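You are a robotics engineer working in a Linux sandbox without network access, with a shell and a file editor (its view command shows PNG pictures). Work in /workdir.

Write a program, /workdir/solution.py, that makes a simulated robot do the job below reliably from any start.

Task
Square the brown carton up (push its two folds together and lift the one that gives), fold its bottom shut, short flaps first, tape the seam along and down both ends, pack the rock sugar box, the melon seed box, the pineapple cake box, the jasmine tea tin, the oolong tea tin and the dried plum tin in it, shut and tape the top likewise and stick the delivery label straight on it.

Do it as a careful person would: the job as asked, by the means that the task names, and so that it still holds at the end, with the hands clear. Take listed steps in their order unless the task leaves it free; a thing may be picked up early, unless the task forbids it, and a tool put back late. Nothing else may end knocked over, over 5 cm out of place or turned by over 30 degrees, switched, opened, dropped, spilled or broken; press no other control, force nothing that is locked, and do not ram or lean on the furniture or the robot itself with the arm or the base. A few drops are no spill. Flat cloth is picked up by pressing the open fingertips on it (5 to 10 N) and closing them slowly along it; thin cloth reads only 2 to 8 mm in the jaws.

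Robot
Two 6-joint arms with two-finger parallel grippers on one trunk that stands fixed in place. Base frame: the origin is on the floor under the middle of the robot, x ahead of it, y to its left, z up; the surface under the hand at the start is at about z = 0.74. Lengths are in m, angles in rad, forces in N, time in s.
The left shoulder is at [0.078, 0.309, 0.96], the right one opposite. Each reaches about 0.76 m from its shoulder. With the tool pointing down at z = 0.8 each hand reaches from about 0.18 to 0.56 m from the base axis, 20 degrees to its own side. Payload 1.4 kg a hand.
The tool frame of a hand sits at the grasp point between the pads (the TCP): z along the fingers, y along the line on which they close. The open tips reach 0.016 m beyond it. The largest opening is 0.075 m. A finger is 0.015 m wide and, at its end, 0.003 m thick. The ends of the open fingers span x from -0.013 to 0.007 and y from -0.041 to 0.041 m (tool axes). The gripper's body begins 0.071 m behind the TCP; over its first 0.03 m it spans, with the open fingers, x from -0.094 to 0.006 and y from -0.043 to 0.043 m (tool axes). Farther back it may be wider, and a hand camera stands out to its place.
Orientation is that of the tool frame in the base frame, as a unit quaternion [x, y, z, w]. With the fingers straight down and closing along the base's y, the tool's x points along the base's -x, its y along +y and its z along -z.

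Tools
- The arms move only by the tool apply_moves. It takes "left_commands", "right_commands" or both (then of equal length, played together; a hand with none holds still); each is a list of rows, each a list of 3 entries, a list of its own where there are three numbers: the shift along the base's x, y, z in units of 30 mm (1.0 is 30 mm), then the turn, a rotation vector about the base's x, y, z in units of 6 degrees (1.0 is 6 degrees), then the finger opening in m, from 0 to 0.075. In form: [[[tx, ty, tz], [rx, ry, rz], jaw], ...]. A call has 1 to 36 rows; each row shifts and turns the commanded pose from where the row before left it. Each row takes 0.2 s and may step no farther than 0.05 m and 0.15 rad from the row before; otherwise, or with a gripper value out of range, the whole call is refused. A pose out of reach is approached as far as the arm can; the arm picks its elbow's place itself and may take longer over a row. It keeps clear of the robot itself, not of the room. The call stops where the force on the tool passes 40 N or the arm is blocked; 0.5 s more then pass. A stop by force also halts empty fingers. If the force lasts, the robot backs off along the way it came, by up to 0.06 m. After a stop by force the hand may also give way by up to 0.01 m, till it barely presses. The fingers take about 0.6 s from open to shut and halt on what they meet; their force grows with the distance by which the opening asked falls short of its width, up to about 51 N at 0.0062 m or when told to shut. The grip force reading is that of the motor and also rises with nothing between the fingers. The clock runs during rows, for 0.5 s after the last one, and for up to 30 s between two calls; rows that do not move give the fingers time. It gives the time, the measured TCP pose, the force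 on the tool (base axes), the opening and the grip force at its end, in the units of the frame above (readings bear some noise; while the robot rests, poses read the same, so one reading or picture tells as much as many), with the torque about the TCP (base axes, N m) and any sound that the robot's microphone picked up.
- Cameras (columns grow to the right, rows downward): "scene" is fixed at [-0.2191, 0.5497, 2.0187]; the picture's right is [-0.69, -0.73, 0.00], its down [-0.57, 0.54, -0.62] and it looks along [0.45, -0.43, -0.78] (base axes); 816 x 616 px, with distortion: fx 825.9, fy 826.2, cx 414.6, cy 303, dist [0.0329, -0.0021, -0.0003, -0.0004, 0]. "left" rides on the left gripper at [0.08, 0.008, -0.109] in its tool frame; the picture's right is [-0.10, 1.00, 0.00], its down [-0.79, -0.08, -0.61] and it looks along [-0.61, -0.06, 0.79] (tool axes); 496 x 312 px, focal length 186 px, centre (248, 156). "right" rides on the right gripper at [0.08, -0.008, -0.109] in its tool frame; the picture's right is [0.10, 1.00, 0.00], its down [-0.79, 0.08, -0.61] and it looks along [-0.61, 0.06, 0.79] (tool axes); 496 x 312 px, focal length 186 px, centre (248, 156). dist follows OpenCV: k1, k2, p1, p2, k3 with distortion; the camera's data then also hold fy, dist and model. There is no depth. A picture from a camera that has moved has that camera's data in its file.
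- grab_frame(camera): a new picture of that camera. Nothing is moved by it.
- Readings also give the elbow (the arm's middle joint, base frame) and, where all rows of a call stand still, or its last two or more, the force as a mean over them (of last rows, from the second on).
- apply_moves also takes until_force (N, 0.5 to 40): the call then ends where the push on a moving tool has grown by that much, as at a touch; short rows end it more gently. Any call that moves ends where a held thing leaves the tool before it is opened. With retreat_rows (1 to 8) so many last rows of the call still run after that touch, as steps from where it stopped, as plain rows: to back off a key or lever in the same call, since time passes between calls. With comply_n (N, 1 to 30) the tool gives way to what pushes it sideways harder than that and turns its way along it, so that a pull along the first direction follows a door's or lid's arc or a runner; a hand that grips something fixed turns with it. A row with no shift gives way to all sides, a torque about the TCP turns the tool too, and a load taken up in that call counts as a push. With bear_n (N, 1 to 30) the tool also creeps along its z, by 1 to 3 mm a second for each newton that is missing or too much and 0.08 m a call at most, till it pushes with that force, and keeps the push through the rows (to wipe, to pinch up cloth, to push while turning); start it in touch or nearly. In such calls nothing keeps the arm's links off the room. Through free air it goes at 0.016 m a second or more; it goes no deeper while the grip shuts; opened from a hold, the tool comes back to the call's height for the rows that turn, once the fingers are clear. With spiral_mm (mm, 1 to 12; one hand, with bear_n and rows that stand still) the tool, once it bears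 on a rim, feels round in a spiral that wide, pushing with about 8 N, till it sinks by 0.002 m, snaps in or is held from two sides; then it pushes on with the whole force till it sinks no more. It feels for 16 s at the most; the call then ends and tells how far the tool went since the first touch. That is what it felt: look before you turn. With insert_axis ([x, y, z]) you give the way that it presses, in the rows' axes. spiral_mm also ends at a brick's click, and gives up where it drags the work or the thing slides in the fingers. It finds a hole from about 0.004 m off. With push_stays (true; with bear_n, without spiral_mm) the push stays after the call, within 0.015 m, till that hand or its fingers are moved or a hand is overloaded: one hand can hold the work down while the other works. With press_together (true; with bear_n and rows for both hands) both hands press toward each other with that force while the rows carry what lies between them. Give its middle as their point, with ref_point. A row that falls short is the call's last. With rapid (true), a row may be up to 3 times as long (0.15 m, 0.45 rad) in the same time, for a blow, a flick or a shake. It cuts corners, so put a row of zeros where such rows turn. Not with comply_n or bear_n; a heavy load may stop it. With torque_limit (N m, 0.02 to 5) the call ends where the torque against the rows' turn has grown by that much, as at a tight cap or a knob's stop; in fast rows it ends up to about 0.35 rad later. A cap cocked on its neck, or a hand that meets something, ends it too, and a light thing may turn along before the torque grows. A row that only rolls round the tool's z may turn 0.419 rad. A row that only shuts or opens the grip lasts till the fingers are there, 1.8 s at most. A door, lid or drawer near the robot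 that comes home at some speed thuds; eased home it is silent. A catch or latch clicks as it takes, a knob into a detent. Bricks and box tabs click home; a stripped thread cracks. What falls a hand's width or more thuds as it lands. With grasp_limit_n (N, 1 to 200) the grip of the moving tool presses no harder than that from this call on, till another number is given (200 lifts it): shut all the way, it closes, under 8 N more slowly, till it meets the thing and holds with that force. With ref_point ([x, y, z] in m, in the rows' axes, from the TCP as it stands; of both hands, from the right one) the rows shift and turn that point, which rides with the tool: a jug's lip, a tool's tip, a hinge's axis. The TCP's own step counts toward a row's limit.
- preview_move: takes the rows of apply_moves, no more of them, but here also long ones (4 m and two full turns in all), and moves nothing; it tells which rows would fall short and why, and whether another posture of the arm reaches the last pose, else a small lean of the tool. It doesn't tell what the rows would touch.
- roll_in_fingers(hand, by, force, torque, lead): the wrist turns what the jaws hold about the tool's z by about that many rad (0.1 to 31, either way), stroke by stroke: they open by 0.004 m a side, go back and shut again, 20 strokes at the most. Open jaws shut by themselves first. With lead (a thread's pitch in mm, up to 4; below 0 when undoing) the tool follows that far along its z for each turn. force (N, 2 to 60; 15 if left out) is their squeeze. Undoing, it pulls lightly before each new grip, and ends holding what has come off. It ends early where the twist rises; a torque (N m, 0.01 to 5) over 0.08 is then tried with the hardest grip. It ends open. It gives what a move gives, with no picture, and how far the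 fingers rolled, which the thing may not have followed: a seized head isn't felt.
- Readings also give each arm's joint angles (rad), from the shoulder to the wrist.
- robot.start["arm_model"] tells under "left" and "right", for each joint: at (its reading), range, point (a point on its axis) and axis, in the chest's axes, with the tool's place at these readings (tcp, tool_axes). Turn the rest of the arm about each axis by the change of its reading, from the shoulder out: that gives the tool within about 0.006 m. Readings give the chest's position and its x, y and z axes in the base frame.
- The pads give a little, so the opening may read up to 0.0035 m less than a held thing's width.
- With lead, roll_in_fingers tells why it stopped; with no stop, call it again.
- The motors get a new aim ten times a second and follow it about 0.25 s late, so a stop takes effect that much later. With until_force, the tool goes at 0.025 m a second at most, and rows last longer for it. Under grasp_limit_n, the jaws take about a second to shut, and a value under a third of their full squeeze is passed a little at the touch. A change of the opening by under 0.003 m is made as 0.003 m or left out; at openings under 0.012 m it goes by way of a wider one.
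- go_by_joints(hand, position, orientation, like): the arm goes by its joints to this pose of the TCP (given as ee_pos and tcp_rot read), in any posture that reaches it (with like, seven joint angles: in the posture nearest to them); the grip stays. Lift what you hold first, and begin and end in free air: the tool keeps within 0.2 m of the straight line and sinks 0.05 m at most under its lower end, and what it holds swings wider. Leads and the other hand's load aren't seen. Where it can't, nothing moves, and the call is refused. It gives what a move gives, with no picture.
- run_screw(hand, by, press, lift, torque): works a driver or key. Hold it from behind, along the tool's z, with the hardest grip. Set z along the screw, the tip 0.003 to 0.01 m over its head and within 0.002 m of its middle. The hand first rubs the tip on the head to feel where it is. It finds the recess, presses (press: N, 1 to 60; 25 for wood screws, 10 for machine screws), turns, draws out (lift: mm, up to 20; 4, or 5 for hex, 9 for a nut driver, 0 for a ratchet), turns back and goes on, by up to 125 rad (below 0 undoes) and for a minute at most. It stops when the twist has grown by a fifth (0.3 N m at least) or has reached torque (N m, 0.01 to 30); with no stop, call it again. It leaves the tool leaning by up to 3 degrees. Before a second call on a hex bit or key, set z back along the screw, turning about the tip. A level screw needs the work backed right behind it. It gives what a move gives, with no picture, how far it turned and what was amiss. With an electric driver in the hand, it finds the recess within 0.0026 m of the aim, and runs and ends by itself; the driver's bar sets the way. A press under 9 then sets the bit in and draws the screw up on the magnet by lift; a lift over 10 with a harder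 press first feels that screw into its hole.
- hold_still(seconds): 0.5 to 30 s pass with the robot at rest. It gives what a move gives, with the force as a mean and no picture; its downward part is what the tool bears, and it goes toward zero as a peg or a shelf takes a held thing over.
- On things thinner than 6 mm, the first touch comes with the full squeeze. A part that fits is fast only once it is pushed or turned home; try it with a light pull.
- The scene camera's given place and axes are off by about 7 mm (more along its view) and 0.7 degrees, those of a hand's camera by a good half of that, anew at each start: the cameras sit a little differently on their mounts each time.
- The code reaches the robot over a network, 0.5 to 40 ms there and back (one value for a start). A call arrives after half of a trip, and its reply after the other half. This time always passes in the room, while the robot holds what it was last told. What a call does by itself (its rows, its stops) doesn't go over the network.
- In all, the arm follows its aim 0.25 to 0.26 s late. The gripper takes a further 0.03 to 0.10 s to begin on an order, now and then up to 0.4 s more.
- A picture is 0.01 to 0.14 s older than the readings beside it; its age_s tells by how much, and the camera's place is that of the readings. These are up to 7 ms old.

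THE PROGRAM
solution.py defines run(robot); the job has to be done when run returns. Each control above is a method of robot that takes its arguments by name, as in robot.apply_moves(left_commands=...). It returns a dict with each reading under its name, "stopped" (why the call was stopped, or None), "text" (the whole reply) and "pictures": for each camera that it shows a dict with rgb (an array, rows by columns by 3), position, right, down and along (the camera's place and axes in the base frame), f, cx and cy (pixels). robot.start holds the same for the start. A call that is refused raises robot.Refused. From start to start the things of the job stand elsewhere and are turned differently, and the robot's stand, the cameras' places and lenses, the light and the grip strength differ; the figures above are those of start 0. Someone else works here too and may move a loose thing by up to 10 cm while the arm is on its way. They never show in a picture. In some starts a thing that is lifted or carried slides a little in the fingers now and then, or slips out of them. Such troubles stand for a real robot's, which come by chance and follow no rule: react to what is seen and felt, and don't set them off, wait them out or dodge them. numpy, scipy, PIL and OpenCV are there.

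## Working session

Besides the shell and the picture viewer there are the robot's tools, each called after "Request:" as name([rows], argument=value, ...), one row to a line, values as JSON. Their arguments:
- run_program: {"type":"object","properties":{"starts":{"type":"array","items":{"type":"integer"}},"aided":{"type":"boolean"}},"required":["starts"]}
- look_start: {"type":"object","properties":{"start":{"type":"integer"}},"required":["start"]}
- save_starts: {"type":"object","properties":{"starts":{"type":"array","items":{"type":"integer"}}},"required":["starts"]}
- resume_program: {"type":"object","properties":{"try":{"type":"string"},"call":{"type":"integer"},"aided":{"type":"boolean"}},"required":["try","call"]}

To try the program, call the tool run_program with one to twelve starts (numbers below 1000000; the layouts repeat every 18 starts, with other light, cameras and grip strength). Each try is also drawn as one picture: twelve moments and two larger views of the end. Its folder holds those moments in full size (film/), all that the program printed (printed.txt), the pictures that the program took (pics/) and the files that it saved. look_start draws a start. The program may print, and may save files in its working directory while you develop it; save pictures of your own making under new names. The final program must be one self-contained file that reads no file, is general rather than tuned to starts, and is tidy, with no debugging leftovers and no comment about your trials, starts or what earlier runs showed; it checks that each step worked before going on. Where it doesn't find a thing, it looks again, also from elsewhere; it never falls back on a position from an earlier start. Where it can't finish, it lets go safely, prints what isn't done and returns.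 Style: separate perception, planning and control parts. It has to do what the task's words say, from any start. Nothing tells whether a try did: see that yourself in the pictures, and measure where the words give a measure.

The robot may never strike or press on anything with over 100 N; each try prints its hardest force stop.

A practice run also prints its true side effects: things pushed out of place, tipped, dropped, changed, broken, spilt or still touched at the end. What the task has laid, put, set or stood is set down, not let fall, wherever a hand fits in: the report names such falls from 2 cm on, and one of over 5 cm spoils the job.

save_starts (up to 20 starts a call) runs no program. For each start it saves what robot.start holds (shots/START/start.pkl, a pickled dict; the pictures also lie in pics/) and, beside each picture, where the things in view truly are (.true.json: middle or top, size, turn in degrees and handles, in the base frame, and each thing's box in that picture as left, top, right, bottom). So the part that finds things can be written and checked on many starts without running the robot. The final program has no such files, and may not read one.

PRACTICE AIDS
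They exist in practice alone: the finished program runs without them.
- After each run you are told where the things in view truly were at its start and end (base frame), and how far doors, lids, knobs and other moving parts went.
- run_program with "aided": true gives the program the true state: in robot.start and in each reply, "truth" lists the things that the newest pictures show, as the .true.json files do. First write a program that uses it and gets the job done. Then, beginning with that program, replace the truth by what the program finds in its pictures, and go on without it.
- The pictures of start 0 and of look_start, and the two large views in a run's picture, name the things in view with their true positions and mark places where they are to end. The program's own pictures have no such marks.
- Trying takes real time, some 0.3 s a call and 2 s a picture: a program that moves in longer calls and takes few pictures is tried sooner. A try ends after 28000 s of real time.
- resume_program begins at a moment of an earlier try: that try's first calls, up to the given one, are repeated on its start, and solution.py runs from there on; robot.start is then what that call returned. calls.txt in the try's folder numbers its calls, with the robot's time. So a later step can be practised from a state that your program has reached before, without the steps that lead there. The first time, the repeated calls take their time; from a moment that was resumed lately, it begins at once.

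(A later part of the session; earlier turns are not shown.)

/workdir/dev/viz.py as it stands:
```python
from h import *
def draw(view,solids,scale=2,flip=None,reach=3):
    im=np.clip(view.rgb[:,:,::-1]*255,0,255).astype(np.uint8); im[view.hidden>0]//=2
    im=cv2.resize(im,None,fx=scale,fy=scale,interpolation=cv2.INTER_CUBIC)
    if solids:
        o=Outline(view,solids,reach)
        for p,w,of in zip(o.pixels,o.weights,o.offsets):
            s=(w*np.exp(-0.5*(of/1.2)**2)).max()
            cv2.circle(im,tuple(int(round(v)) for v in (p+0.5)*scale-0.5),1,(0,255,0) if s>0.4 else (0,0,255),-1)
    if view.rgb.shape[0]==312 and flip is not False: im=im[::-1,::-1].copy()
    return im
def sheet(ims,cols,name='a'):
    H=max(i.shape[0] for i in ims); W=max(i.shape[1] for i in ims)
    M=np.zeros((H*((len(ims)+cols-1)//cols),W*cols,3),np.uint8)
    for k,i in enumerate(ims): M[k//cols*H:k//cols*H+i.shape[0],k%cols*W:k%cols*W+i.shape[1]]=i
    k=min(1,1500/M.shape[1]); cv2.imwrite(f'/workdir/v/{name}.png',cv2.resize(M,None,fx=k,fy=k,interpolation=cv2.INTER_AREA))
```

```bash
cd /workdir && cat src/i_setup.py src/j_pack.py src/k_job.py
```

```text
# ======================================================================================
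# The job: setting the carton up, shutting and taping it
# ======================================================================================

TAPING_PLACE = vec(0.44, -0.14, TABLE)
FOLDED = {LEFT: 72, RIGHT: 45, FAR: 33, NEAR: 33}   # a flap that rests at this angle is folded well enough


class Setting(Carrying):
    """The steps that are done to the carton. Each goes on from what is seen, so that it can be tried again."""

    tape_begun = False      # whether the seam that is worked on may have some tape on it
    gun_taken = None        # how the gun lay, while it is in the hand
    gun_fell = False

    def make_room(self, work, stance, enough, planner=None, least=0.0):
        """Slide the carton to where some work is comfortable, and on from there if it ends too far off.

        The stance is the best place and yaw for the work, and the leeway in the yaw.
        """
        self.clear_space()
        for share in (1, 0.6, 0.3):
            route = (planner or self.planner)().way_to_work(self.carton, stations_near(self.carton, *stance), work,
                                                            least * (share == 1), share * enough, self.planner())
            if not route:
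                return
            with contextlib.suppress(NoRoom):       # the carton may have missed a stop on its way
                for goal in route:
                    self.manoeuvre(shifting(self.carton, moved_to(self.carton, goal)), 'move the carton')
                    self.inspect()

    def square_up(self):
        if self.carton.lying and self.carton.shear < 68:
            self.make_room(lambda c: [(squaring(c), c)], (MIDDLE - 0.02 * Y, -96, 20), 0.4)
            self.manoeuvre(squaring(self.carton), 'square the carton up')
            if self.inspect(*self.shapes).shear < 68:
                raise Trouble('the carton is not square yet')

    def roll(self):
        self.make_room(lambda c: [(rolling(c), c)], (MIDDLE, -88, 20), 0.35)
        before = self.carton
        self.manoeuvre(rolling(before), 'roll the carton')
        if self.inspect(before).lying == before.lying:
            raise Trouble('the carton has not rolled')

    def stand_up(self):
        if self.carton.lying:
            self.square_up()
            self.roll()

    def turn_over(self):
        while self.carton.lying or not self.carton.taped:
            self.roll()

    def fold_short_flaps(self):
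        """Goods under the right flap keep it from being bent in as far as the left one."""
        farthest = {RIGHT: 92 if self.packed else 135, LEFT: 135}
        due = [side for side in farthest if self.carton.flaps[side] < FOLDED[side]]
        for i, side in enumerate(due):
            self.make_room(lambda c: [(folding_short(c, later, farthest[later]), c) for later in due[i:]],
                           (MIDDLE + 0.03 * Y, -88, 25), 0.2 if i else 0.35)
            self.manoeuvre(folding_short(self.carton, side, farthest[side]), f'fold the {side} flap')
            if self.inspect().flaps[side] < FOLDED[side]:
                raise Trouble(f'the {side} flap has sprung back')

    def fold_long_flaps(self):
        """They are folded where the carton can still be moved once there is no upright flap to hold it by."""
        def work(carton):
            folded = carton.with_flaps(near=46, far=46)
            return [*((folding_long(carton, later), carton) for later in due[i:]), (shoving(folded, folded), folded)]

        due = [side for side in (FAR, NEAR) if self.carton.flaps[side] < FOLDED[side]]
        for i, side in enumerate(due):
            self.make_room(work, (TAPING_PLACE, -55, 32), 0.2 if i else 0.35)
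            self.manoeuvre(folding_long(self.carton, side), f'fold the {side} flap')
            if self.inspect().flaps[side] < FOLDED[side]:
                raise Trouble(f'the {side} flap has sprung back')

    def slide_gun(self, goal, slack):
        """Slide the gun until it is near enough to a goal."""
        for _ in range(7):
            gun = self.things['gun']
            if norm(gun.place - goal.place) + 0.0014 * abs(wrap(gun.yaw - goal.yaw)) < slack:
                return
            self.park()
            self.perform(gun_toward(self.planner('gun'), gun, goal), 'gun')
            self.park(RIGHT)
            self.find('gun', RIGHT)
        raise Trouble('the tape gun does not go where it should')

    def put_gun_home(self):
        if self.find('gun', RIGHT).flipped:
            raise Trouble('the tape gun lies upside down')
        self.slide_gun(self.gun_home, 0.03)

    def take_gun(self):
        self.slide_gun(gun_staging(self.planner('gun'), self.find('gun', RIGHT)), 0.012)
        self.manoeuvre(taking_gun(self.things['gun']), 'take the tape gun', 'gun')
        grasp, self.arms.load[RIGHT] = self.arms.here(RIGHT), TAPING_GRIP.load()
        self.gun_taken = self.things.pop('gun')
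        self.perform([move(RIGHT, grasp.shifted(0.01 * Z), grasp.shifted(0.03 * Z), rows=4, width=HANDLE_WIDTH)])

    def put_gun_down(self):
        """Lay the gun back as it lay."""
        down = TAPING_GRIP.waypoint(*self.gun_taken.pose())
        self.park(LEFT)
        self.perform([reach(RIGHT, down.shifted(0.03 * Z)), move(RIGHT, down.shifted(0.012 * Z), rows=4, exact=True),
                      move(RIGHT, down.shifted(0.002 * Z), rows=4, width=HANDLE_WIDTH)])
        self.arms.load[RIGHT], self.things['gun'], self.gun_taken = None, self.gun_taken, None
        self.perform([move(RIGHT, down, rows=4), release(RIGHT, replace(down, jaw=0.05)),
                      move(RIGHT, down.shifted(0.085 * Z, jaw=0.05))])

    def free_hands(self):
        """The gun is laid down first. If it has slipped out of the fingers, it is looked for later."""
        if self.gun_taken and self.arms.width(RIGHT) > HANDLE_WIDTH[0] / 2:
            self.draw_back(RIGHT)
            self.back_off(LEFT)
            self.put_gun_down()
        elif self.gun_taken:
            self.things['gun'], self.gun_taken, self.gun_fell = self.gun_taken, None, True
        super().free_hands()

    def is_taped(self):
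        """Whether tape shows all along the seam and down both ends."""
        for spots, facing in self.carton.tape_spots():
            covered = np.zeros(len(spots), bool)
            for view in self.views_of(spots, facing):
                covered |= tape_shown(view, self.carton, spots, facing)
                if covered.all():
                    break
            if covered.mean() < 0.8:
                return False
        return True

    def lay_tape(self):
        """With the gun in hand, run it over the seam. Where tape lies already, none is heard to come off the roll."""
        sound = None if self.tape_begun else 'rip'
        self.tape_begun, self.arms.sounds = True, []
        self.manoeuvre(taping(self.carton, sound), 'tape the seam', floor=-0.3)

    def taping_planner(self):
        planner = self.planner('carton', 'gun')
        planner.loads = {LEFT: None, RIGHT: TAPING_GRIP.load()}
        return planner

    def tape(self):
        if self.gun_fell:
            self.put_gun_home()
            self.gun_fell = False
        if not (self.carton.is_shut() and self.is_taped()):
            self.fold_long_flaps()
            self.make_room(lambda c: [(taping(c), c)], (TAPING_PLACE, -46, 18), 0.45, self.taping_planner)
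            self.take_gun()
            self.lay_tape()
            self.put_gun_down()
            if not self.inspect(self.carton.with_flaps(near=55, far=55)).is_shut() or not self.is_taped():
                raise Trouble('the seam is not taped')
        self.tape_begun = False


# ======================================================================================
# The job: packing
# ======================================================================================

class Packing(Setting):
    def place_for_packing(self):
        def work(carton):
            return [(entering(carton, slot, FLOOR + 0.04 * (slot.below is not None)), carton) for slot in SLOTS]

        self.make_room(work, (vec(0.41, -0.19, TABLE), -12, 24), 0.3)

    def next_carry(self):
        """The next good's way into its slot or, if none has one, to a spot from where it has."""
        slot = SLOTS[len(self.packed)]
        level = FLOOR if slot.below is None else FLOOR + self.packed[slot.below].size[2]
        planner = PackingPlanner(self.space, self.carton, slot, level)
        goods = self.loose_goods()
        for kinds in slot.kinds:
            fitting = [good for good in goods if good.is_round in kinds and good.size[2] < slot.room]
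            carry = max(map(planner.direct, fitting), key=lambda pair: pair[1], default=[None])[0] or next(
                filter(None, (planner.by_way_of(good, self.free_spots(good, vec(0.38, 0, TABLE), 0.06)) for good in fitting)), None)
            if carry:
                return carry
        raise Trouble('no way to pack the ' + ' or the '.join(good.name for good in goods))

    def pack(self):
        self.attempt(self.place_for_packing)
        for _ in range(4 * len(GOODS)):
            if len(self.packed) < len(GOODS):
                self.attempt(self.make_carry, self.next_carry)
        if len(self.packed) < len(GOODS):
            raise Trouble('the goods are not all packed')
        self.attempt(self.inspect)


# ======================================================================================
# The job: the label, and the whole
# ======================================================================================

class Job(Packing):
    def label_planner(self):
        """A planner that keeps the carton off the label, but lets the fingers come near it."""
        planner, feeder = self.planner(), self.things['feeder']
        planner.blocks = blocks_of([*self.others('carton', 'feeder'), replace(feeder, loaded=False)]) + self.fixtures
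        return planner

    def place_for_label(self):
        """Put the carton where the label can be laid on it; returns the hand and its roll that take the label there."""
        feeder = self.things['feeder']
        for least, hand, roll in itertools.product((0.25, 0.0), (RIGHT, LEFT), (-90, 90)):
            def work(carton):
                return [(taking_label(feeder, hand, roll), carton), (laying_label(carton, feeder, hand, roll), carton)]

            if self.planner('feeder', 'carton').choose(taking_label(feeder, hand, roll), feeder, least + 0.05)[0]:
                with contextlib.suppress(NoRoom):
                    self.make_room(work, (vec(0.39, -0.1 - 0.12 * SIDE[hand], TABLE), -90 + 28 * SIDE[hand], 28), 0.5,
                                   self.label_planner, least)
                    return hand, roll
        raise Trouble('no way to bring the label to the carton')

    def lay_label(self):
        self.find('feeder', RIGHT)
        self.park()
        hand, roll = self.place_for_label()
        feeder = self.find('feeder', hand)
        self.park()
        taking, laying = (self.label_planner().choose(ways, self.carton, -0.2)[0] for ways in (
            taking_label(feeder, hand, roll), laying_label(self.carton, feeder, hand, roll)))
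        if taking is None or laying is None:
            raise Trouble('no way to lay the label')
        self.perform(taking[:3])
        with contextlib.suppress(Trouble):
            self.arms.grip(hand, 0)
        self.things['feeder'] = replace(feeder, loaded=False)
        self.persist(taking[3:] + laying[:1])
        if (colour_share(self.eyes.look(SCENE), feeder.label().top_spots(), 'white', self.others()) or 0) > 0.7:
            raise Trouble('the label is still on the feeder')
        self.persist(laying[1:])

    def persist(self, legs):
        """A label can't be put down anywhere else, so a leg that goes wrong is begun again."""
        for leg in legs:
            try:
                self.perform([leg])
            except Trouble:
                self.arms.relax(*leg.chains)
                self.perform([replace(leg, speed=leg.speed / 2, slack=0.04)])

    def see_label(self):
        views = []
        for view in self.views_of(self.carton.tape_spots()[0][0]):
            views.append(view)
            label = find_label(self.carton, views)
            if label is not None:
                return label
        raise Trouble('the label is not to be seen on the carton')

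    def stick_label(self):
        feeder = self.things['feeder']
        if feeder.loaded or self.is_there(feeder.label()):
            self.things['feeder'] = replace(feeder, loaded=True)
            self.lay_label()
        self.manoeuvre(smoothing(self.see_label()), 'rub the label down')
        carton = self.inspect()
        label = self.see_label()
        over = np.abs((label.solids()[0].block().corners() - carton.place) @ carton.axes()).max(axis=0)
        if abs(wrap(label.yaw - carton.yaw, 180)) > 8 or over[0] > HALF_LENGTH + 0.005 or over[1] > HALF_WIDTH + 0.005:
            print('The label does not lie quite straight on the top.')

    def let_go(self):
        """Lay down what is held, draw both hands back and park them, as far as that can be done."""
        for step in (self.free_hands, self.free_hands, *(functools.partial(self.park, hand) for hand in SIDE)):
            with contextlib.suppress(Trouble):
                step()


def run(robot):
    job = Job(robot)
    steps = [('find the things', job.survey),
             ('square the carton up', job.square_up),
             ('stand it bottom up', job.stand_up),
             ('fold the short bottom flaps', job.fold_short_flaps),
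             ('shut and tape the bottom', job.tape),
             ('turn the carton over', job.turn_over),
             ('pack the goods', job.pack),
             ('fold the short top flaps', job.fold_short_flaps),
             ('shut and tape the top', job.tape),
             ('put the tape gun back', job.put_gun_home),
             ('stick the label on', job.stick_label)]
    try:
        while steps:
            job.attempt(steps[0][1])
            del steps[0]
    except Exception as trouble:
        print(f'Stopped: {trouble}. Not done: ' + ', '.join(what for what, _ in steps) + '.')
    job.let_go()
```

```bash
cd /workdir && ls runs/127_start97 runs/127_start97/film; cat dev/pic.py | head -40; sed -n 255,285p runs/127_start97/calls.txt | cut -c1-200
```

```text
runs/127_start97:
0.pkl
1.pkl
2.pkl
3.pkl
cal.pkl
calls.txt
film
film.png
log.txt
pics
printed.txt
solution.py
trouble.pkl
views.pkl

runs/127_start97/film:
00_0s.png
01_121s.png
02_360s.png
03_558s.png
04_709s.png
05_764s.png
06_820s.png
07_844s.png
08_899s.png
09_923s.png
10_966s.png
11_979s.png
"""pic.py RUN call... : the pictures grabbed at these calls"""
import sys,glob,cv2,numpy as np,os
r='/workdir/runs/'+sys.argv[1]
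calls=[int(l.split()[0]) for l in open(r+'/calls.txt') if 'grab_frame' in l]
fs=sorted(glob.glob(r+'/pics/*.png'),key=lambda f:int(os.path.basename(f).split('_')[0])); fs=[f for f in fs if not os.path.basename(f).startswith('000')]
print(len(calls),len(fs)); ims=[]
for c in sys.argv[2:]:
    f=fs[np.argmin(np.abs(np.array(calls)-int(c)))]; im=cv2.imread(f)
    im=cv2.resize(im[100:500,90:726],(496,312),interpolation=cv2.INTER_AREA) if 'scene' in f else im[::-1,::-1].copy()
    cv2.putText(im,c+' '+os.path.basename(f),(3,14),0,0.45,(0,255,255)); ims.append(im)
ims+=[ims[0]*0]*(-len(ims)%3)
cv2.imwrite('/workdir/v/a.png',np.vstack([np.hstack(ims[i:i+3]) for i in range(0,len(ims),3)]))
255 606.7 s apply_moves
256 606.7 s grab_frame
257 606.8 s grab_frame
258 611.2 s apply_moves
259 611.2 s grab_frame
260 615.0 s apply_moves
261 618.6 s apply_moves
262 620.5 s apply_moves
263 624.3 s apply_moves
264 626.2 s apply_moves
265 629.8 s apply_moves
266 632.0 s apply_moves
267 632.0 s grab_frame
268 632.1 s grab_frame
269 637.6 s apply_moves
270 641.3 s apply_moves
271 641.3 s grab_frame
272 641.4 s grab_frame
273 647.2 s apply_moves
274 648.7 s apply_moves
275 649.4 s apply_moves
276 650.4 s apply_moves
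277 651.1 s apply_moves
278 652.6 s apply_moves
279 654.7 s apply_moves
280 662.6 s apply_moves
281 663.5 s apply_moves
282 664.4 s apply_moves
283 665.4 s apply_moves
284 668.9 s apply_moves
285 669.0 s grab_frame
```

```bash
cd /workdir && cat src/f3_tape.py
```

```text
# ======================================================================================
# Planning: the tape gun
# ======================================================================================

GUN_WEIGHT, GUN_BALANCE = 4.3, vec(0.03, 0.005, 0)
GUN_BALLS = np.array([[*(GUN_ROLL + 0.026 * heading(a)), 0.03] for a in range(0, 360, 60)]
                     + [[u, -0.0185, 0, 0.016] for u in (-0.14, -0.115, -0.09)]
                     + [[0.105, -0.02, 0, 0.029], [0.128, -0.037, 0, 0.026]])
ROLLER_RADIUS, HANDLE_WIDTH = 0.011, (0.015, 0.026)


@dataclass
class GunGrip:
    """How the right hand holds the gun: the pose of the tool in the gun's frame."""
    p: np.ndarray
    R: np.ndarray

    def load(self):
        return Load(GUN_WEIGHT, (GUN_BALANCE - self.p) @ self.R,
                    np.column_stack([(GUN_BALLS[:, :3] - self.p) @ self.R, GUN_BALLS[:, 3]]))

    def waypoint(self, p, R, **details):
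        """The hand's waypoint for a pose of the gun."""
        return Waypoint(p + R @ self.p, R @ self.R, **details)

    def roller(self, p, R):
        """Where the roller is at a pose of the tool."""
        return p + R @ self.R.T @ (GUN_ROLLER - self.p)

    def rolling(self, roller, onward, rise, force=NONE):
        """Waypoint for the roller's place, the level way that it goes and the handle's angle above that way."""
        head, side = -cos(rise) * onward - sin(rise) * Z, np.cross(Z, onward)
        R = np.column_stack([head, np.cross(side, head), side])
        return self.waypoint(roller - R @ GUN_ROLLER, R, force=force, point=roller)


# For taping, the hand's camera has to be on the side of the gun's head.
TAPING_GRIP = GunGrip(vec(-0.046, -0.0185, -0.008), aim(180, 100))


def taking_gun(gun):
    """Ways to grip the gun for taping; the jaws may turn it a little as they shut."""
    for spin in (0, 6, 12):
        grasp = TAPING_GRIP.waypoint(*gun.pose(), jaw=0.06)
        after = replace(gun, yaw=gun.yaw + spin, place=at_height(grasp.p + turn(Z, spin) @ (gun.place - grasp.p), TABLE))
        grasp = riding(grasp, gun, after)
        yield [reach(RIGHT, grasp.shifted(0.085 * Z)), move(RIGHT, grasp.shifted(0.012 * Z), exact=True),
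               move(RIGHT, grasp, speed=0.03, exact=True),
               move(RIGHT, replace(grasp, jaw=0), rows=5, width=HANDLE_WIDTH, after=after)]


def nudging_gun(gun, goal):
    """Ways to slide the gun over the table by its handle. To get farther out, the hand leans over."""
    way = between(gun, goal)
    holds = ((60, -0.058), (46, -0.055), (75, -0.085), (60, -0.125), (90, -0.125), (105, -0.135), (125, -0.135))
    for lean, (pitch, hold), flip in itertools.product((0, 15, -15, 30, -30), holds, (0, 180)):
        R = turn(Z, gun.yaw) @ turn(X, -lean) @ aim(0, pitch, flip)
        grasp = Waypoint(gun.handle(hold) + abs(lean) / 7000 * Z, R, 0.05)
        end = riding(grasp, gun, goal)
        yield [reach(RIGHT, grasp.shifted(0.08 * Z)), move(RIGHT, grasp, exact=True),
               move(RIGHT, replace(grasp, jaw=0), rows=4, width=(HANDLE_WIDTH[0], HANDLE_WIDTH[1] + abs(lean) / 2000)),
               move(RIGHT, *(replace(riding(grasp, gun, g), jaw=0, force=Z) for g in way), speed=0.05, rows=2, exact=True,
                    after=goal),
               release(RIGHT, end), move(RIGHT, end.shifted(0.08 * Z))]


def drawing_gun(gun, goal):
    """Ways to draw the gun over the table, without turning it, by a fingertip that bears on the middle of its roll."""
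    for pitch, swing in itertools.product((62, GRIPPING_PITCH), (0, 25, -25)):
        def at(g, bear=0.0, up=0.0, drag=0.0):
            point = g.solids()[0].middle + (GUN_LEVEL + up) * Z
            return replace(pressing(point, turn(Z, swing) @ outward(RIGHT, point, pitch), 0),
                           force=drag * unit(goal.place - gun.place) - bear * Z)

        yield [reach(RIGHT, at(gun, up=0.07)), move(RIGHT, at(gun, up=0.01), exact=True), move(RIGHT, at(gun, 9), rows=3),
               move(RIGHT, *(at(g, 9, drag=5.5) for g in between(gun, goal)), speed=0.05, rows=2, after=goal),
               move(RIGHT, at(goal, 4), at(goal), at(goal, up=0.07), rows=3)]


def sliding_gun(planner, ways, gun, goal, enough=0.1):
    """The legs of one of the ways from gun to goal, if there is room for it; else None."""
    def room(*places):
        return min(planner.room_for(*blocks_of(places)), *(planner.table.room_at(g.place)[0] - 0.055 for g in places))

    if room(*between(gun, goal)[1:]) < min(enough * 0.02, room(gun)):
        return None
    return planner.choose(ways(gun, goal), gun, enough, max(enough, 0.4))[0]


def gun_toward(planner, gun, goal):
    """The legs that slide the gun to a goal or, from an awkward place, a part of the way."""
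    def by_handle(start):
        stops = [replace(start, place=start.place + share * (goal.place - start.place) + aside * Y,
                         yaw=start.yaw + share * wrap(goal.yaw - start.yaw))
                 for share in (0.7, 0.4) for aside in (0, 0.05, 0.1)]
        return next(filter(None, (sliding_gun(planner, nudging_gun, start, stop) for stop in [moved_to(start, goal), *stops])), None)

    def by_roll():
        stops = [replace(gun, place=vec(x, y, TABLE)) for x in np.arange(0.32, 0.6, 0.04) for y in np.arange(-0.56, -0.3, 0.04)]
        for stop in sorted(stops, key=lambda stop: norm(stop.place - gun.place) + norm(stop.place - goal.place - 0.1 * Y)):
            legs = norm(stop.place - gun.place) > 0.03 and sliding_gun(planner, drawing_gun, gun, stop)
            if legs and by_handle(stop):
                return legs
        raise NoRoom('no way to move the tape gun')

    return by_handle(gun) or by_roll()


def gun_staging(planner, gun):
    """The nearest place of the gun in which it can be gripped for taping."""
    places = [replace(gun, place=gun.place + vec(x, y, 0), yaw=gun.yaw + spin) for spin in range(0, 91, 10)
              for x in np.arange(-0.12, 0.07, 0.03) for y in np.arange(-0.06, 0.1, 0.03)]
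    places.sort(key=lambda place: norm(place.place - gun.place) + 0.002 * (place.yaw - gun.yaw))
    for enough in (0.4, 0.15):
        for place in places:
            if planner.choose(taking_gun(place), place, enough)[0] and (
                    place is places[0] or sliding_gun(planner, nudging_gun, gun, place, enough)):
                return gun if place is places[0] else place
    raise Trouble('no way to take the tape gun')


ROLLER_END = HALF_LENGTH + BOARD / 2 + ROLLER_RADIUS     # where the roller is when it bears on an end wall


def on_seam(carton, onward=0.0, across=0.0, up=0.0):
    """A point given from the middle of the shut flaps; onward is the way of taping, from right to left."""
    return carton.top() + 0.0008 * Z - onward * carton.along + across * carton.across + up * Z


def roller_at(carton, onward, up, rise, forward=0.0, down=0.0):
    """Waypoint that has the gun's roller in line with the seam, and pushes with it."""
    return TAPING_GRIP.rolling(on_seam(carton, onward, 0, up), -carton.along, rise, -forward * carton.along - down * Z)


def on_flaps(carton, up, push, jaw=0.05, against=0.0):
    """Waypoint that has a left finger over each long flap, and pushes down and against the way of taping."""
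    pitch = GRIPPING_PITCH - np.interp(up, [0.02, 0.09], [0, 18])
    return fingertip(on_seam(carton, 0.05, 0, up), aim(carton.yaw, pitch), against * carton.along - push * Z, jaw)


def shutting(carton):
    """The legs that press both long flaps shut; the fingers stay wide apart while the gap between the flaps is."""
    closing = [(0.005, 0), (0.005, 6)] if carton.is_shut() else [(0.04, 1, OPEN), (0.025, 6, OPEN), (0.015, 9, 0.06)]
    return [reach(LEFT, on_flaps(carton, 0.09, 0, OPEN)), move(LEFT, on_flaps(carton, 0.068, 0, OPEN), rows=3, exact=True),
            move(LEFT, *(on_flaps(carton, *stage) for stage in closing), on_flaps(carton, 0.005, 12), rows=4, slack=0.018,
                 after=carton.with_flaps(**SHUT))]


def taping(carton, sound=None):
    """Ways to lay the tape up the right end, along the top and down the left end, and to cut it.

    The left hand holds the flaps shut and steadies the carton. The soft arm can't keep the roller bearing round an
    edge, so the roller is lifted over each; it feels the height of the top before it goes down the left end.
    """
    def along_top(places, rise, forward=1, down=7):
        return [roller_at(carton, onward, ROLLER_RADIUS, rise, forward, down) for onward in places]

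    def at_end(beyond, up, rise, back=0.0):
        return roller_at(carton, ROLLER_END + beyond, up, rise, -back)

    beginning = [
        reach(RIGHT, roller_at(carton, -ROLLER_END - 0.035, -0.045, 100)),
        move(RIGHT, roller_at(carton, -ROLLER_END - 0.02, -0.05, 100), exact=True),
        *shutting(carton),
        both(*({LEFT: on_flaps(carton, 0.005, 12, against=max(0, push - 2.5)),
                RIGHT: roller_at(carton, -ROLLER_END, up, 100, push)} for up, push in (
            (-0.05, 0), (-0.05, 6), (-0.05, 6), (-0.032, 6), (-0.014, 6), (-0.002, 5), (0.008, 1))), rows=4, sound=sound),
        move(RIGHT, roller_at(carton, -ROLLER_END, 0.026, 95), rows=4, exact=True),
        move(RIGHT, roller_at(carton, -0.1, 0.025, 90), *along_top([-0.1], 85, 0), *along_top((-0.075, -0.05), 80),
             rows=4, sound=sound),
        move(LEFT, on_flaps(carton, 0.007, 0), on_flaps(carton, 0.05, 0).shifted(-0.03 * carton.along), rows=3)]
    for swing, low in itertools.product((48, 36, 60), (30, 38)):
        def aside(push, up=0.0):
            return pressing(on_seam(carton, 0.02, 0.064, up), aim(carton.yaw - min(swing, 48), 42), push)

        def brace(push, up=0.0, against=0.0):
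            spot = pressing(on_seam(carton, 0.03, 0.049, up), aim(carton.yaw - swing, GRIPPING_PITCH - 200 * up), push)
            return replace(spot, force=spot.force - against * carton.along)

        stages = [{LEFT: brace(12, 0, 0.4 * push), RIGHT: at_end(0, up, low, push)}
                  for up, push in ((-0.015, 2.5), (-0.016, 5.8), (-0.029, 5.8), (-0.044, 5.8), (-0.058, 5.8))]
        yield [
            *beginning, move(LEFT, aside(0, 0.04), aside(0), aside(7), rows=4),
            move(RIGHT, *along_top((-0.025, 0, 0.025, 0.05), 75), *along_top([0.07], 62), *along_top([0.082], 45, 0, 6),
                 rows=4, sound=sound, feels=True),
            move(RIGHT, *along_top([0.101], 45, 0.5, 5.5), at_end(-0.016, 0.018, 43), at_end(0.026, 0.022, low),
                 at_end(0.024, -0.016, low), rows=4),
            move(LEFT, aside(0), aside(0, 0.015), brace(0, 0.015), brace(0), brace(12), rows=3),
            both(*stages[:2], rows=4, slack=0.025), both(*stages[2:], rows=4, slack=0.025, sound=sound),
            move(RIGHT, *(at_end(0, -0.058, rise, 4) for rise in (44, 50, 55, 60)), rows=4),
            both({LEFT: brace(12), RIGHT: at_end(0.025, -0.052, 52)}, rows=4),
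            move(LEFT, brace(0), brace(0, 0.04).shifted(0.025 * carton.across), rows=3)]
```

```bash
cd /workdir && python3 -c "
import cv2,numpy as np
a=cv2.imread('runs/127_start97/film/11_979s.png');b=cv2.imread(sorted(__import__('glob').glob('runs/127_start100/film/*'))[-1])
print(a.shape)
cv2.imwrite('v/a.png',np.hstack([cv2.resize(x,(740,int(740*x.shape[0]/x.shape[1]))) for x in (a,b)]))
"; ls runs/127_start100/film; cat src/e_travel.py
```

```text
(400, 640, 3)
00_0s.png
01_185s.png
02_375s.png
03_637s.png
04_860s.png
05_915s.png
06_1037s.png
07_1072s.png
08_1217s.png
09_1275s.png
10_1393s.png
11_1419s.png
# ======================================================================================
# Planning: free ways
# ======================================================================================

ROBOT_BODY = [standing_block(vec(0, 0), (0.31, 0.82, 0.9), foot=0), replace(MAST, half=MAST.half + 0.01), HEAD]
KEPT_OFF = [replace(block, half=block.half + 0.018) for block in ROBOT_BODY[:1]] + ROBOT_BODY[1:]   # nearer moves are refused
PARKED = vec(-0.55, -0.35, 1.55, 1.3, math.pi / 2, 0)
TRAVEL_MARGIN = 0.03


class Trouble(Exception):
    """A step didn't go as it should."""


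def apart(balls, others):
    return (np.linalg.norm(balls[:, None, :3] - others[:, :3], axis=-1) - balls[:, 3:] - others[:, 3]).min()


def allowed(balls, others):
    """How far a commanded posture is from being refused for coming near the robot's trunk or its other arm."""
    return min((KEPT_OFF[0].distance(balls[:-4, :3]) - balls[:-4, 3]).min() + 0.003, apart(balls, others) + 0.008,
               apart(balls[-4:], others) - 0.012, apart(balls, others[-4:]) - 0.012)


class Space:
    """What one arm has to keep clear of; its fingers and its load may touch the work."""

    def __init__(self, arm, blocks, others=None, load=None, work=()):
        self.arm, self.others, self.load, self.work = arm, others, load, len(work)
        self.blocks = blocks = [*work, *blocks, *KEPT_OFF]
        self.middles = np.array([b.middle for b in blocks])
        self.halves = np.array([b.half for b in blocks])
        self.axes = np.array([b.axes for b in blocks])
        self.rounds = np.array([[b.is_round] for b in blocks])

    def clearance(self, q, jaw, fingers=True):
        """Least distance of the arm from anything; the fingers may be left out where they are to touch."""
        balls = self.arm.balls(q, jaw, self.load)[:-4]
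        points, radii = balls[:, :3], balls[:, 3]
        gaps = box_distance((points[None] - self.middles[:, None]) @ self.axes, self.halves[:, None], self.rounds) - radii
        gaps[:self.work, :BOTH_FINGERS] = gaps[:self.work, BOTH_FINGERS + len(PALM_BALLS):-9] = 1
        heights = points[:, 2] - radii - TABLE
        heights[CAMERA_BALL] += 0.01    # the camera is flatter than its ball
        least = np.vstack([gaps, heights])[:, 0 if fingers else TIP_BALLS:].min()
        least = min(least, (np.linalg.norm(points[:-3] - arm_base(self.arm.hand), axis=1) - radii[:-3]).min() - 0.082)
        return least if self.others is None else min(least, apart(balls, self.others))

    def headroom(self, q):
        """Least distance of the forearm's underside from anything; it is deeper than it is wide."""
        elbow, bend = self.arm.chain(q)[0][2:4]
        points = elbow + np.outer((0.2, 0.4, 0.6), bend - elbow)
        return box_distance((points[None] - self.middles[:, None]) @ self.axes, self.halves[:, None], self.rounds).min() - 0.06


class Roadmap:
    """Clear postures of an arm, the start and the goal first, and the straight joint moves between them."""

    def __init__(self, space, start, goal, jaw):
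        self.space, self.jaw, self.nodes, self.checked = space, jaw, [start, goal], {}
        self.ends = [(q, space.clearance(q, jaw) - 0.003) for q in (start, goal)]

    def is_clear(self, q):
        """Near its ends, a way may be as tight as they are."""
        needed = min(TRAVEL_MARGIN, *(c + 0.04 * np.abs(q - end).max() for end, c in self.ends))
        return self.space.clearance(q, self.jaw) >= needed

    def is_free(self, i, k):
        if (i, k) not in self.checked:
            a, b = self.nodes[i], self.nodes[k]
            steps = int(np.abs((b - a) * vec(1, 1, 1, 0.6, 0.6, 0.5)).max() / 0.025) + 2
            order = sorted(range(1, steps), key=lambda n: -(n & -n))
            self.checked[i, k] = self.checked[k, i] = all(self.is_clear(a + (b - a) * n / steps) for n in order)
        return self.checked[i, k]

    def add(self, postures):
        arm = self.space.arm
        self.nodes += [q for q in postures if self.is_clear(q) and arm.joints(*arm.pose(q))[1] > 0]

    def cheapest(self, price):
        """The postures of the cheapest free way, or None; price(lengths) gives what the moves cost."""
        nodes = np.array(self.nodes)
        costs = price(np.linalg.norm(nodes[:, None] - nodes, axis=-1))
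        for pair, free in self.checked.items():
            costs[pair] *= free     # no cost, no move
        for _ in range(400):
            totals, before = dijkstra(costs, indices=0, return_predecessors=True)
            if totals[1] == math.inf:
                break
            way = [1]
            while way[0]:
                way.insert(0, before[way[0]])
            blocked = next((pair for pair in zip(way, way[1:]) if not self.is_free(*pair)), None)
            if blocked is None:
                return list(nodes[way])
            costs[blocked] = costs[blocked[::-1]] = 0
        return None


def plan_travel(space, start, goal, jaw):
    """Joint postures from start to goal, with clear straight joint moves between them."""
    arm, roads, chance = space.arm, Roadmap(space, start, goal, jaw), np.random.default_rng(0)
    if roads.is_free(0, 1):
        return [start, goal]
    roads.add([PARKED])
    for q in (start, goal):
        p, R = arm.pose(q)
        vias = (arm.joints(p - back * R[:, 2] + up * Z, R)
                for back, up in ((0.04, 0), (0.08, 0), (0, 0.05), (0.04, 0.05), (0, 0.11), (0.08, 0.1), (0.04, 0.18)))
        roads.add([via for via, room in vias if room > 0.02] + [q - vec(0, lift, 0, 0, 0, 0) for lift in (0.15, 0.35, 0.7)])
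    for spread in (0.0, 0.2, 0.35, 0.6):
        for _ in range(40 if spread else 0):
            q = start + (goal - start) * chance.choice([0, 1, chance.random()]) + chance.normal(0, spread, 6)
            roads.add([np.clip(q - vec(0, spread, 0, 0, 0, 0), JOINT_MIN + 0.2, JOINT_MAX - 0.2)])
        way = roads.cheapest(lambda lengths: lengths + 0.1)
        if way:
            return way
    raise Trouble(f'no free way for the {arm.hand} arm')


def low_way(space, start, goal, jaw):
    """Like plan_travel, but the load stays as low as it can; None if no such way is found."""
    arm, roads = space.arm, Roadmap(space, start, goal, jaw)
    asides = [vec(x, SIDE[arm.hand] * y, 0) for x, y in ((0, 0), (0.04, 0), (0.02, 0.06), (0, 0.12))]
    for (p, R), aside in itertools.product(map(arm.pose, np.linspace(start, goal, 11)), asides):
        vias = (arm.joints(at_height(p + aside, z), R) for z in np.arange(TABLE + 0.05, TABLE + 0.45, 0.03))
        roads.add([via for via, room in vias if room > 0.05])
    heights = np.array([arm.balls(q, jaw, space.load)[:-4, 2].min() - TABLE for q in roads.nodes])
    return roads.cheapest(lambda lengths: (lengths + 0.05) * (0.1 + heights + heights[:, None]) * (lengths < 0.5))


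def merit(space, waypoints, fingers=False):
    """How comfortable a chain of waypoints is, in joint room and clearance; below 0 it can't be done."""
    worst = 1.0
    for w in waypoints:
        worst = min(worst, space.arm.aims(w, space.load)[1] / 0.3)
        if worst < 0:
            break
        q = space.arm.joints(w.p, w.R)[0]
        worst = min(worst, space.clearance(q, w.jaw, fingers) / 0.02, space.headroom(q) / 0.02)
    return worst


def best_of(options, score, what):
    """The option with the highest score; the first among equals."""
    top, best = max(((score(option), option) for option in options), key=lambda pair: pair[0])
    if top < 0:
        raise Trouble(f'no way to {what}')
    return best


# ======================================================================================
# Planning: viewpoints
# ======================================================================================

SIGHT = vec(-sin(20), 0, cos(20))       # a line of sight of a hand's camera that passes clear of the fingers


def viewpoints(space, target, distances, pitches, rolls=(0,), step=30):
    """Comfortable postures from which the hand's camera looks at a target."""
    ahead = azimuth(target - arm_base(space.arm.hand))
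    for distance, pitch, roll, swing in itertools.product(distances, pitches, rolls, range(-90, 91, step)):
        R = aim(ahead + swing, pitch, roll)
        q, room = space.arm.joints(target - R @ (distance * SIGHT + CAMERA), R)
        if room > 0.12 and space.clearance(q, OPEN) > 0.025:
            yield q


def parking_posture(arm, scene, blocks):
    """A folded posture in which the arm hides least of the table from the scene camera."""
    spots = scene.project(np.array(list(itertools.product(np.arange(0.25, 0.7, 0.03), np.arange(-0.6, 0.3, 0.03), [0.8]))))

    def score(q):
        view = replace(scene, hidden=np.zeros_like(scene.hidden))
        view.hide_balls(arm.balls(q, OPEN))
        return view.is_open(spots).mean() - 0.02 * norm(q - PARKED) if Space(arm, blocks).clearance(q, OPEN) > 0.03 else -1

    return best_of((PARKED + vec(swing, -back, 0.6 * back, 0, 0, 0) for swing in (0, -0.35, -0.7)
                    for back in (0, 0.4)), score, 'park')


def watching(space, target, scene, start):
    """A near posture that looks at a target from another side than the scene camera, and leaves it in its view."""
    to_scene = unit(scene - target)

    def score(q):
        balls = space.arm.balls(q, OPEN)
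        off_line = np.linalg.norm(np.cross(balls[:, :3] - target, to_scene), axis=1) - balls[:, 3]
        p, R = space.arm.pose(q)
        return 10 * min(off_line.min(), 0.15) - max(0.5, unit(p + R @ CAMERA - target) @ to_scene) - 0.05 * norm(q - start)

    return max(viewpoints(space, target, (0.3, 0.37), (50, 70, 90), (-40, 0, 40)), key=score, default=None)


def facing_viewpoints(spaces, spots, facing, things):
    """Hands and postures from which their cameras see spots on a face, the best first."""
    target, options = spots.mean(axis=0), []
    for hand, space in spaces.items():
        for q in viewpoints(space, target, (0.26, 0.33, 0.4), (35, 55, 75, 95, 110), (-45, 0, 45)):
            p, R = space.arm.pose(q)
            eye = p + R @ CAMERA
            score = in_sight(eye, spots, facing, things).mean() * min(0.8, unit(eye - target) @ facing)
            options += [(score - 0.3 * norm(eye - target), hand, q)] * int(score > 0)
    return [option[1:] for option in sorted(options, key=lambda option: -option[0])]


def table_touches(space, table, targets):
    """Waypoints that have the shut fingers bear on bare table near the targets, each at another slant."""
    hand = space.arm.hand
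    spots = [vec(x, y, TABLE) for x in np.arange(0.24, 0.64, 0.025) for y in np.arange(-0.6, 0.4, 0.025)]
    for target, (pitch, lean) in zip(targets, ((50, 0), (75, 30), (75, -30))):
        for spot in sorted(spots, key=lambda spot: norm(spot - target))[:200]:
            touch = pressing(spot, outward(hand, spot, pitch) @ turn(X, SIDE[hand] * lean), 5)
            if table.room_at(spot)[0] > 0.04 and merit(space, [touch.shifted(up * Z) for up in (0.018, 0.06)], True) > 0.8:
                if min(block.distance(spot[None])[0] for block in space.blocks) > 0.025:
                    yield touch
                    break


def varied_viewpoints(space, targets):
    """A posture for each target, as unlike each other as can be."""
    chosen = []
    for target in targets:
        options = list(viewpoints(space, target, (0.28, 0.36, 0.45), (15, 35, 55, 75, 95), (-90, -45, 0, 45, 90)))
        if options:
            def novelty(q):
                far = norm(space.arm.pose(q)[0] - target)
                return min([norm((q - other) * vec(2, 1, 1, 1, 1, 0.7)) for other in chosen] + [2.0]) - 4 * far
            chosen.append(max(options, key=novelty))
    return chosen
```

View /workdir/v/a.png

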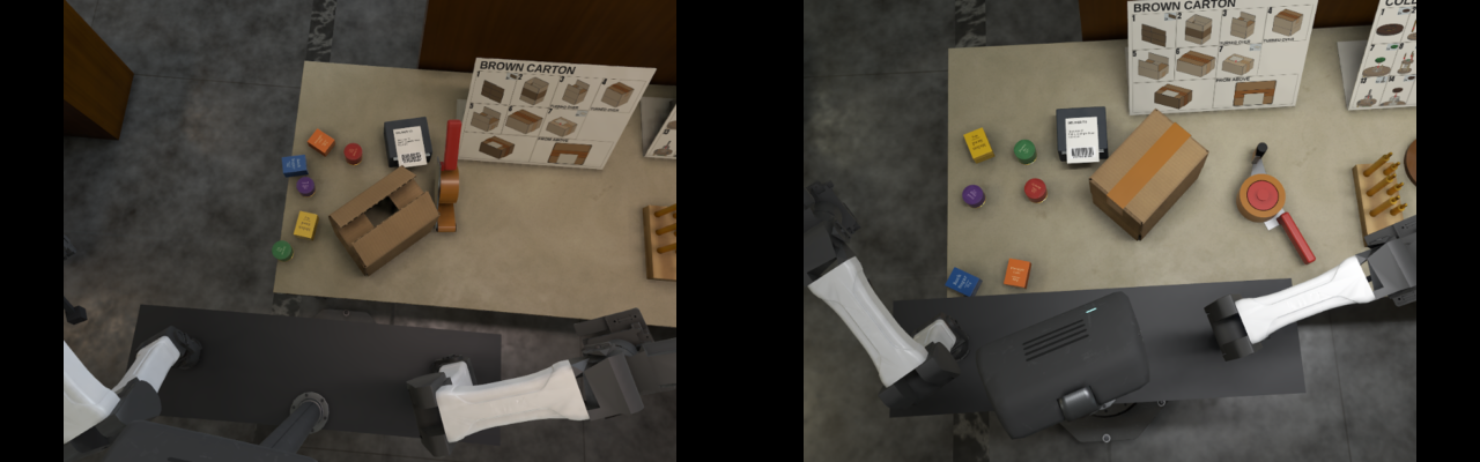

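```bash
cd /workdir && cat dev/ze.py; grep -n "def tape_shown" -A48 src/d_wfind.py; grep -n "def tape_spots" -A16 src/c_things.py; cat runs/127_start100/printed.txt | tail -20 | cut -c1-250; grep grab_frame runs/127_start100/calls.txt | tail -16 | tr '\n' ' '
```

```text
"""zoom on the end walls: ze.py RUN [RUN..]: rectified best view of each end and the top"""
from viz import *
def rect(v,c,k):
    out=(c.along,-c.along)[k]; side=np.cross(Z,out)
    u,z=np.meshgrid(np.arange(-0.08,0.08,0.0008),np.arange(0.006,-0.1,-0.0008))
    P=c.top()+(HALF_LENGTH+BOARD/2)*out+u.reshape(-1,1)*side+z.reshape(-1,1)*Z
    px=v.project(P).astype(np.float32).reshape(*u.shape,2)
    im=cv2.remap(v.rgb,px[...,0],px[...,1],cv2.INTER_CUBIC); im=im/max(1e-3,np.percentile(im,85))*0.7
    im=np.clip(im[:,:,::-1]*255,0,255).astype(np.uint8).copy()
    for d in range(0,100,10): cv2.line(im,(0,int((6+d)/0.8)),(5,int((6+d)/0.8)),(0,255,255))
    return im
if __name__=='__main__':
    ims=[]
    for run in sys.argv[1:]:
        for n,cam,v,th,T in views(run):
            c=th.get('carton')
            if not isinstance(c,Carton) or c.lying or not c.is_shut(): continue
            for k,(spots,out) in enumerate(c.tape_spots()[1:]):
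                if unit(v.position-spots[2])@out>0.4 and v.shows(spots).all():
                    im=rect(v,c,k); cv2.putText(im,f"{run[-2:]} {n} {'RL'[k]} {tape_shown(v,c,spots,out).astype(int)}",(8,128),0,0.4,(0,255,255)); ims.append(im)
    sheet(ims,7); print(len(ims))
173:def tape_shown(view, carton, spots, facing):
174-    """Which of the spots on the carton a view shows with tape on them, which is deeper in colour than the board."""
175-    lanes = [spots + off * carton.across for off in (-0.05, -0.008, 0.008, 0.05)]
176-    depth = [chroma(colours_at(view, lane)).sum(axis=1) for lane in lanes]
177-    shown = np.all([view.shows(lane) for lane in lanes], axis=0) & in_sight(view.position, spots, facing, [carton])
178-    return shown & (np.minimum(depth[1], depth[2]) - (depth[0] + depth[3]) / 2 > 0.22)
179-
180-
181-def confirmed(things, views):
182-    """Those of the named things whose outlines the views bear out."""
183-    def is_seen(name):
184-        solids = things[name].solids() + hiding(thing for other, thing in things.items() if other != name)
185-        outlines = [Outline(view, solids, 3) for view in views]
186-        return sum(o.share() * len(o.pixels) for o in outlines) > SURE * sum(len(o.pixels) for o in outlines)
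187-
188-    return {name: thing for name, thing in things.items() if is_seen(name)}
189-
190-
191-def find_on_table(views, known):
192-    """Add to the known things, by name, those that the views show."""
193-    wanted = [('carton', FlatCarton(NONE, 0), (0.2, -0.55), (0.7, 0.15), np.arange(-150, -29, 6), 0.02),
194-              ('gun', Gun(NONE, 0), (0.25, -0.85), (0.75, -0.25), np.arange(-180, 180, 12), 0.016),
195-              ('feeder', Feeder(NONE, 0), (0.4, -0.45), (0.9, 0.3), np.arange(-60, 61, 12), 0.014)]
196-    wanted += [(good.name, good, (0.15, -0.3), (0.9, 0.55), [0], 0.01) for good in GOODS]
197-    known = dict(known)
198-    for name, thing, low, high, yaws, step in wanted:
199-        thing = known.get(name) or search(thing, views, low, high, yaws, list(known.values()), step)
200-        if thing is not None:
201-            known[name] = thing
202-    return known
203-
204-
205-class TableMap:
206-    """Where the table is, and what stands on it apart from the known things."""
207-    LOW, CELL, SHAPE = vec(0.1, -0.95), 0.01, (85, 155)
208-
209-    def __init__(self, views, things):
210-        cells = np.indices(self.SHAPE).reshape(2, -1).T
211-        spots = np.column_stack([self.LOW + self.CELL * cells, np.full(len(cells), TABLE)])
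212-        solids = solids_of(things)
213-        votes, seen = np.zeros(len(spots)), np.zeros(len(spots))
214-        for view in views:
215-            rays = spots - view.position
216-            clear = view.shows(spots) & (rays[:, 2] < -0.3 * np.linalg.norm(rays, axis=1))
217-            for solid in solids:
218-                clear[clear] = solid.reach_of_rays(view.position, rays[clear]) > 1
219-            rgb = view.sample(view.project(spots).reshape(*self.SHAPE, 2)).reshape(-1, 3)
220-            votes += clear * likeness(rgb, 'table') * (rgb.max(axis=1) < 0.68)
221-            seen += clear
155:    def tape_spots(self):
156-        """For the top and for each end: points that the tape has to cover, and the way that they face."""
157-        parts = [(self.top() + np.linspace(-0.1, 0.1, 9)[:, None] * self.along, Z)]
158-        for out in (self.along, -self.along):
159-            parts.append((self.top() + (HALF_LENGTH + BOARD / 2) * out - np.linspace(0.012, 0.04, 5)[:, None] * Z, out))
160-        return parts
161-
162-    def wall(self, side):
163-        """The middle of a wall, the way along it and the way inward."""
164-        length, width, end = self.axes().T
165-        slant = cos(self.shear) * length + sin(self.shear) * width
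166-        offset, way = {NEAR: (-HALF_WIDTH * slant, length), FAR: (HALF_WIDTH * slant, -length),
167-                       LEFT: (-HALF_LENGTH * length, -slant), RIGHT: (HALF_LENGTH * length, slant)}[side]
168-        return self.middle() + offset, way, np.cross(end, way)
169-
170-    def hinge(self, side):
171-        """The middle of a flap's crease, the way along it and the way inward."""
TROUBLE in 4 the seam is not taped | tape:3164 call 581 recovered at [278, 362, 431, 504]
508 1240.0 s grab_frame 510 1245.5 s grab_frame 511 1245.6 s grab_frame 513 1251.2 s grab_frame 514 1251.3 s grab_frame 516 1256.6 s grab_frame 519 1266.5 s grab_frame 521 1271.4 s grab_frame 523 1274.6 s grab_frame 524 1274.7 s grab_frame 571 1392.9 s grab_frame 572 1393.0 s grab_frame 574 1398.7 s grab_frame 575 1398.8 s grab_frame 577 1404.1 s grab_frame 580 1414.1 s grab_frame 
```

```bash
cd /workdir/dev && python3 ze.py 127_start100 && cp ../v/a.png ../v/b.png && cd .. && python3 dev/pic.py 127_start100 572 574 575 577 580 521; python3 -c "
import cv2,numpy as np
a=cv2.imread('v/a.png');b=cv2.imread('v/b.png');print(a.shape,b.shape)
W=max(a.shape[1],b.shape[1])
p=lambda x:np.pad(x,((0,0),(0,W-x.shape[1]),(0,0)))
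cv2.imwrite('v/a.png',np.vstack([p(a),p(b)]))"
```

```text
3
121 121
(624, 1488, 3) (133, 1400, 3)
```

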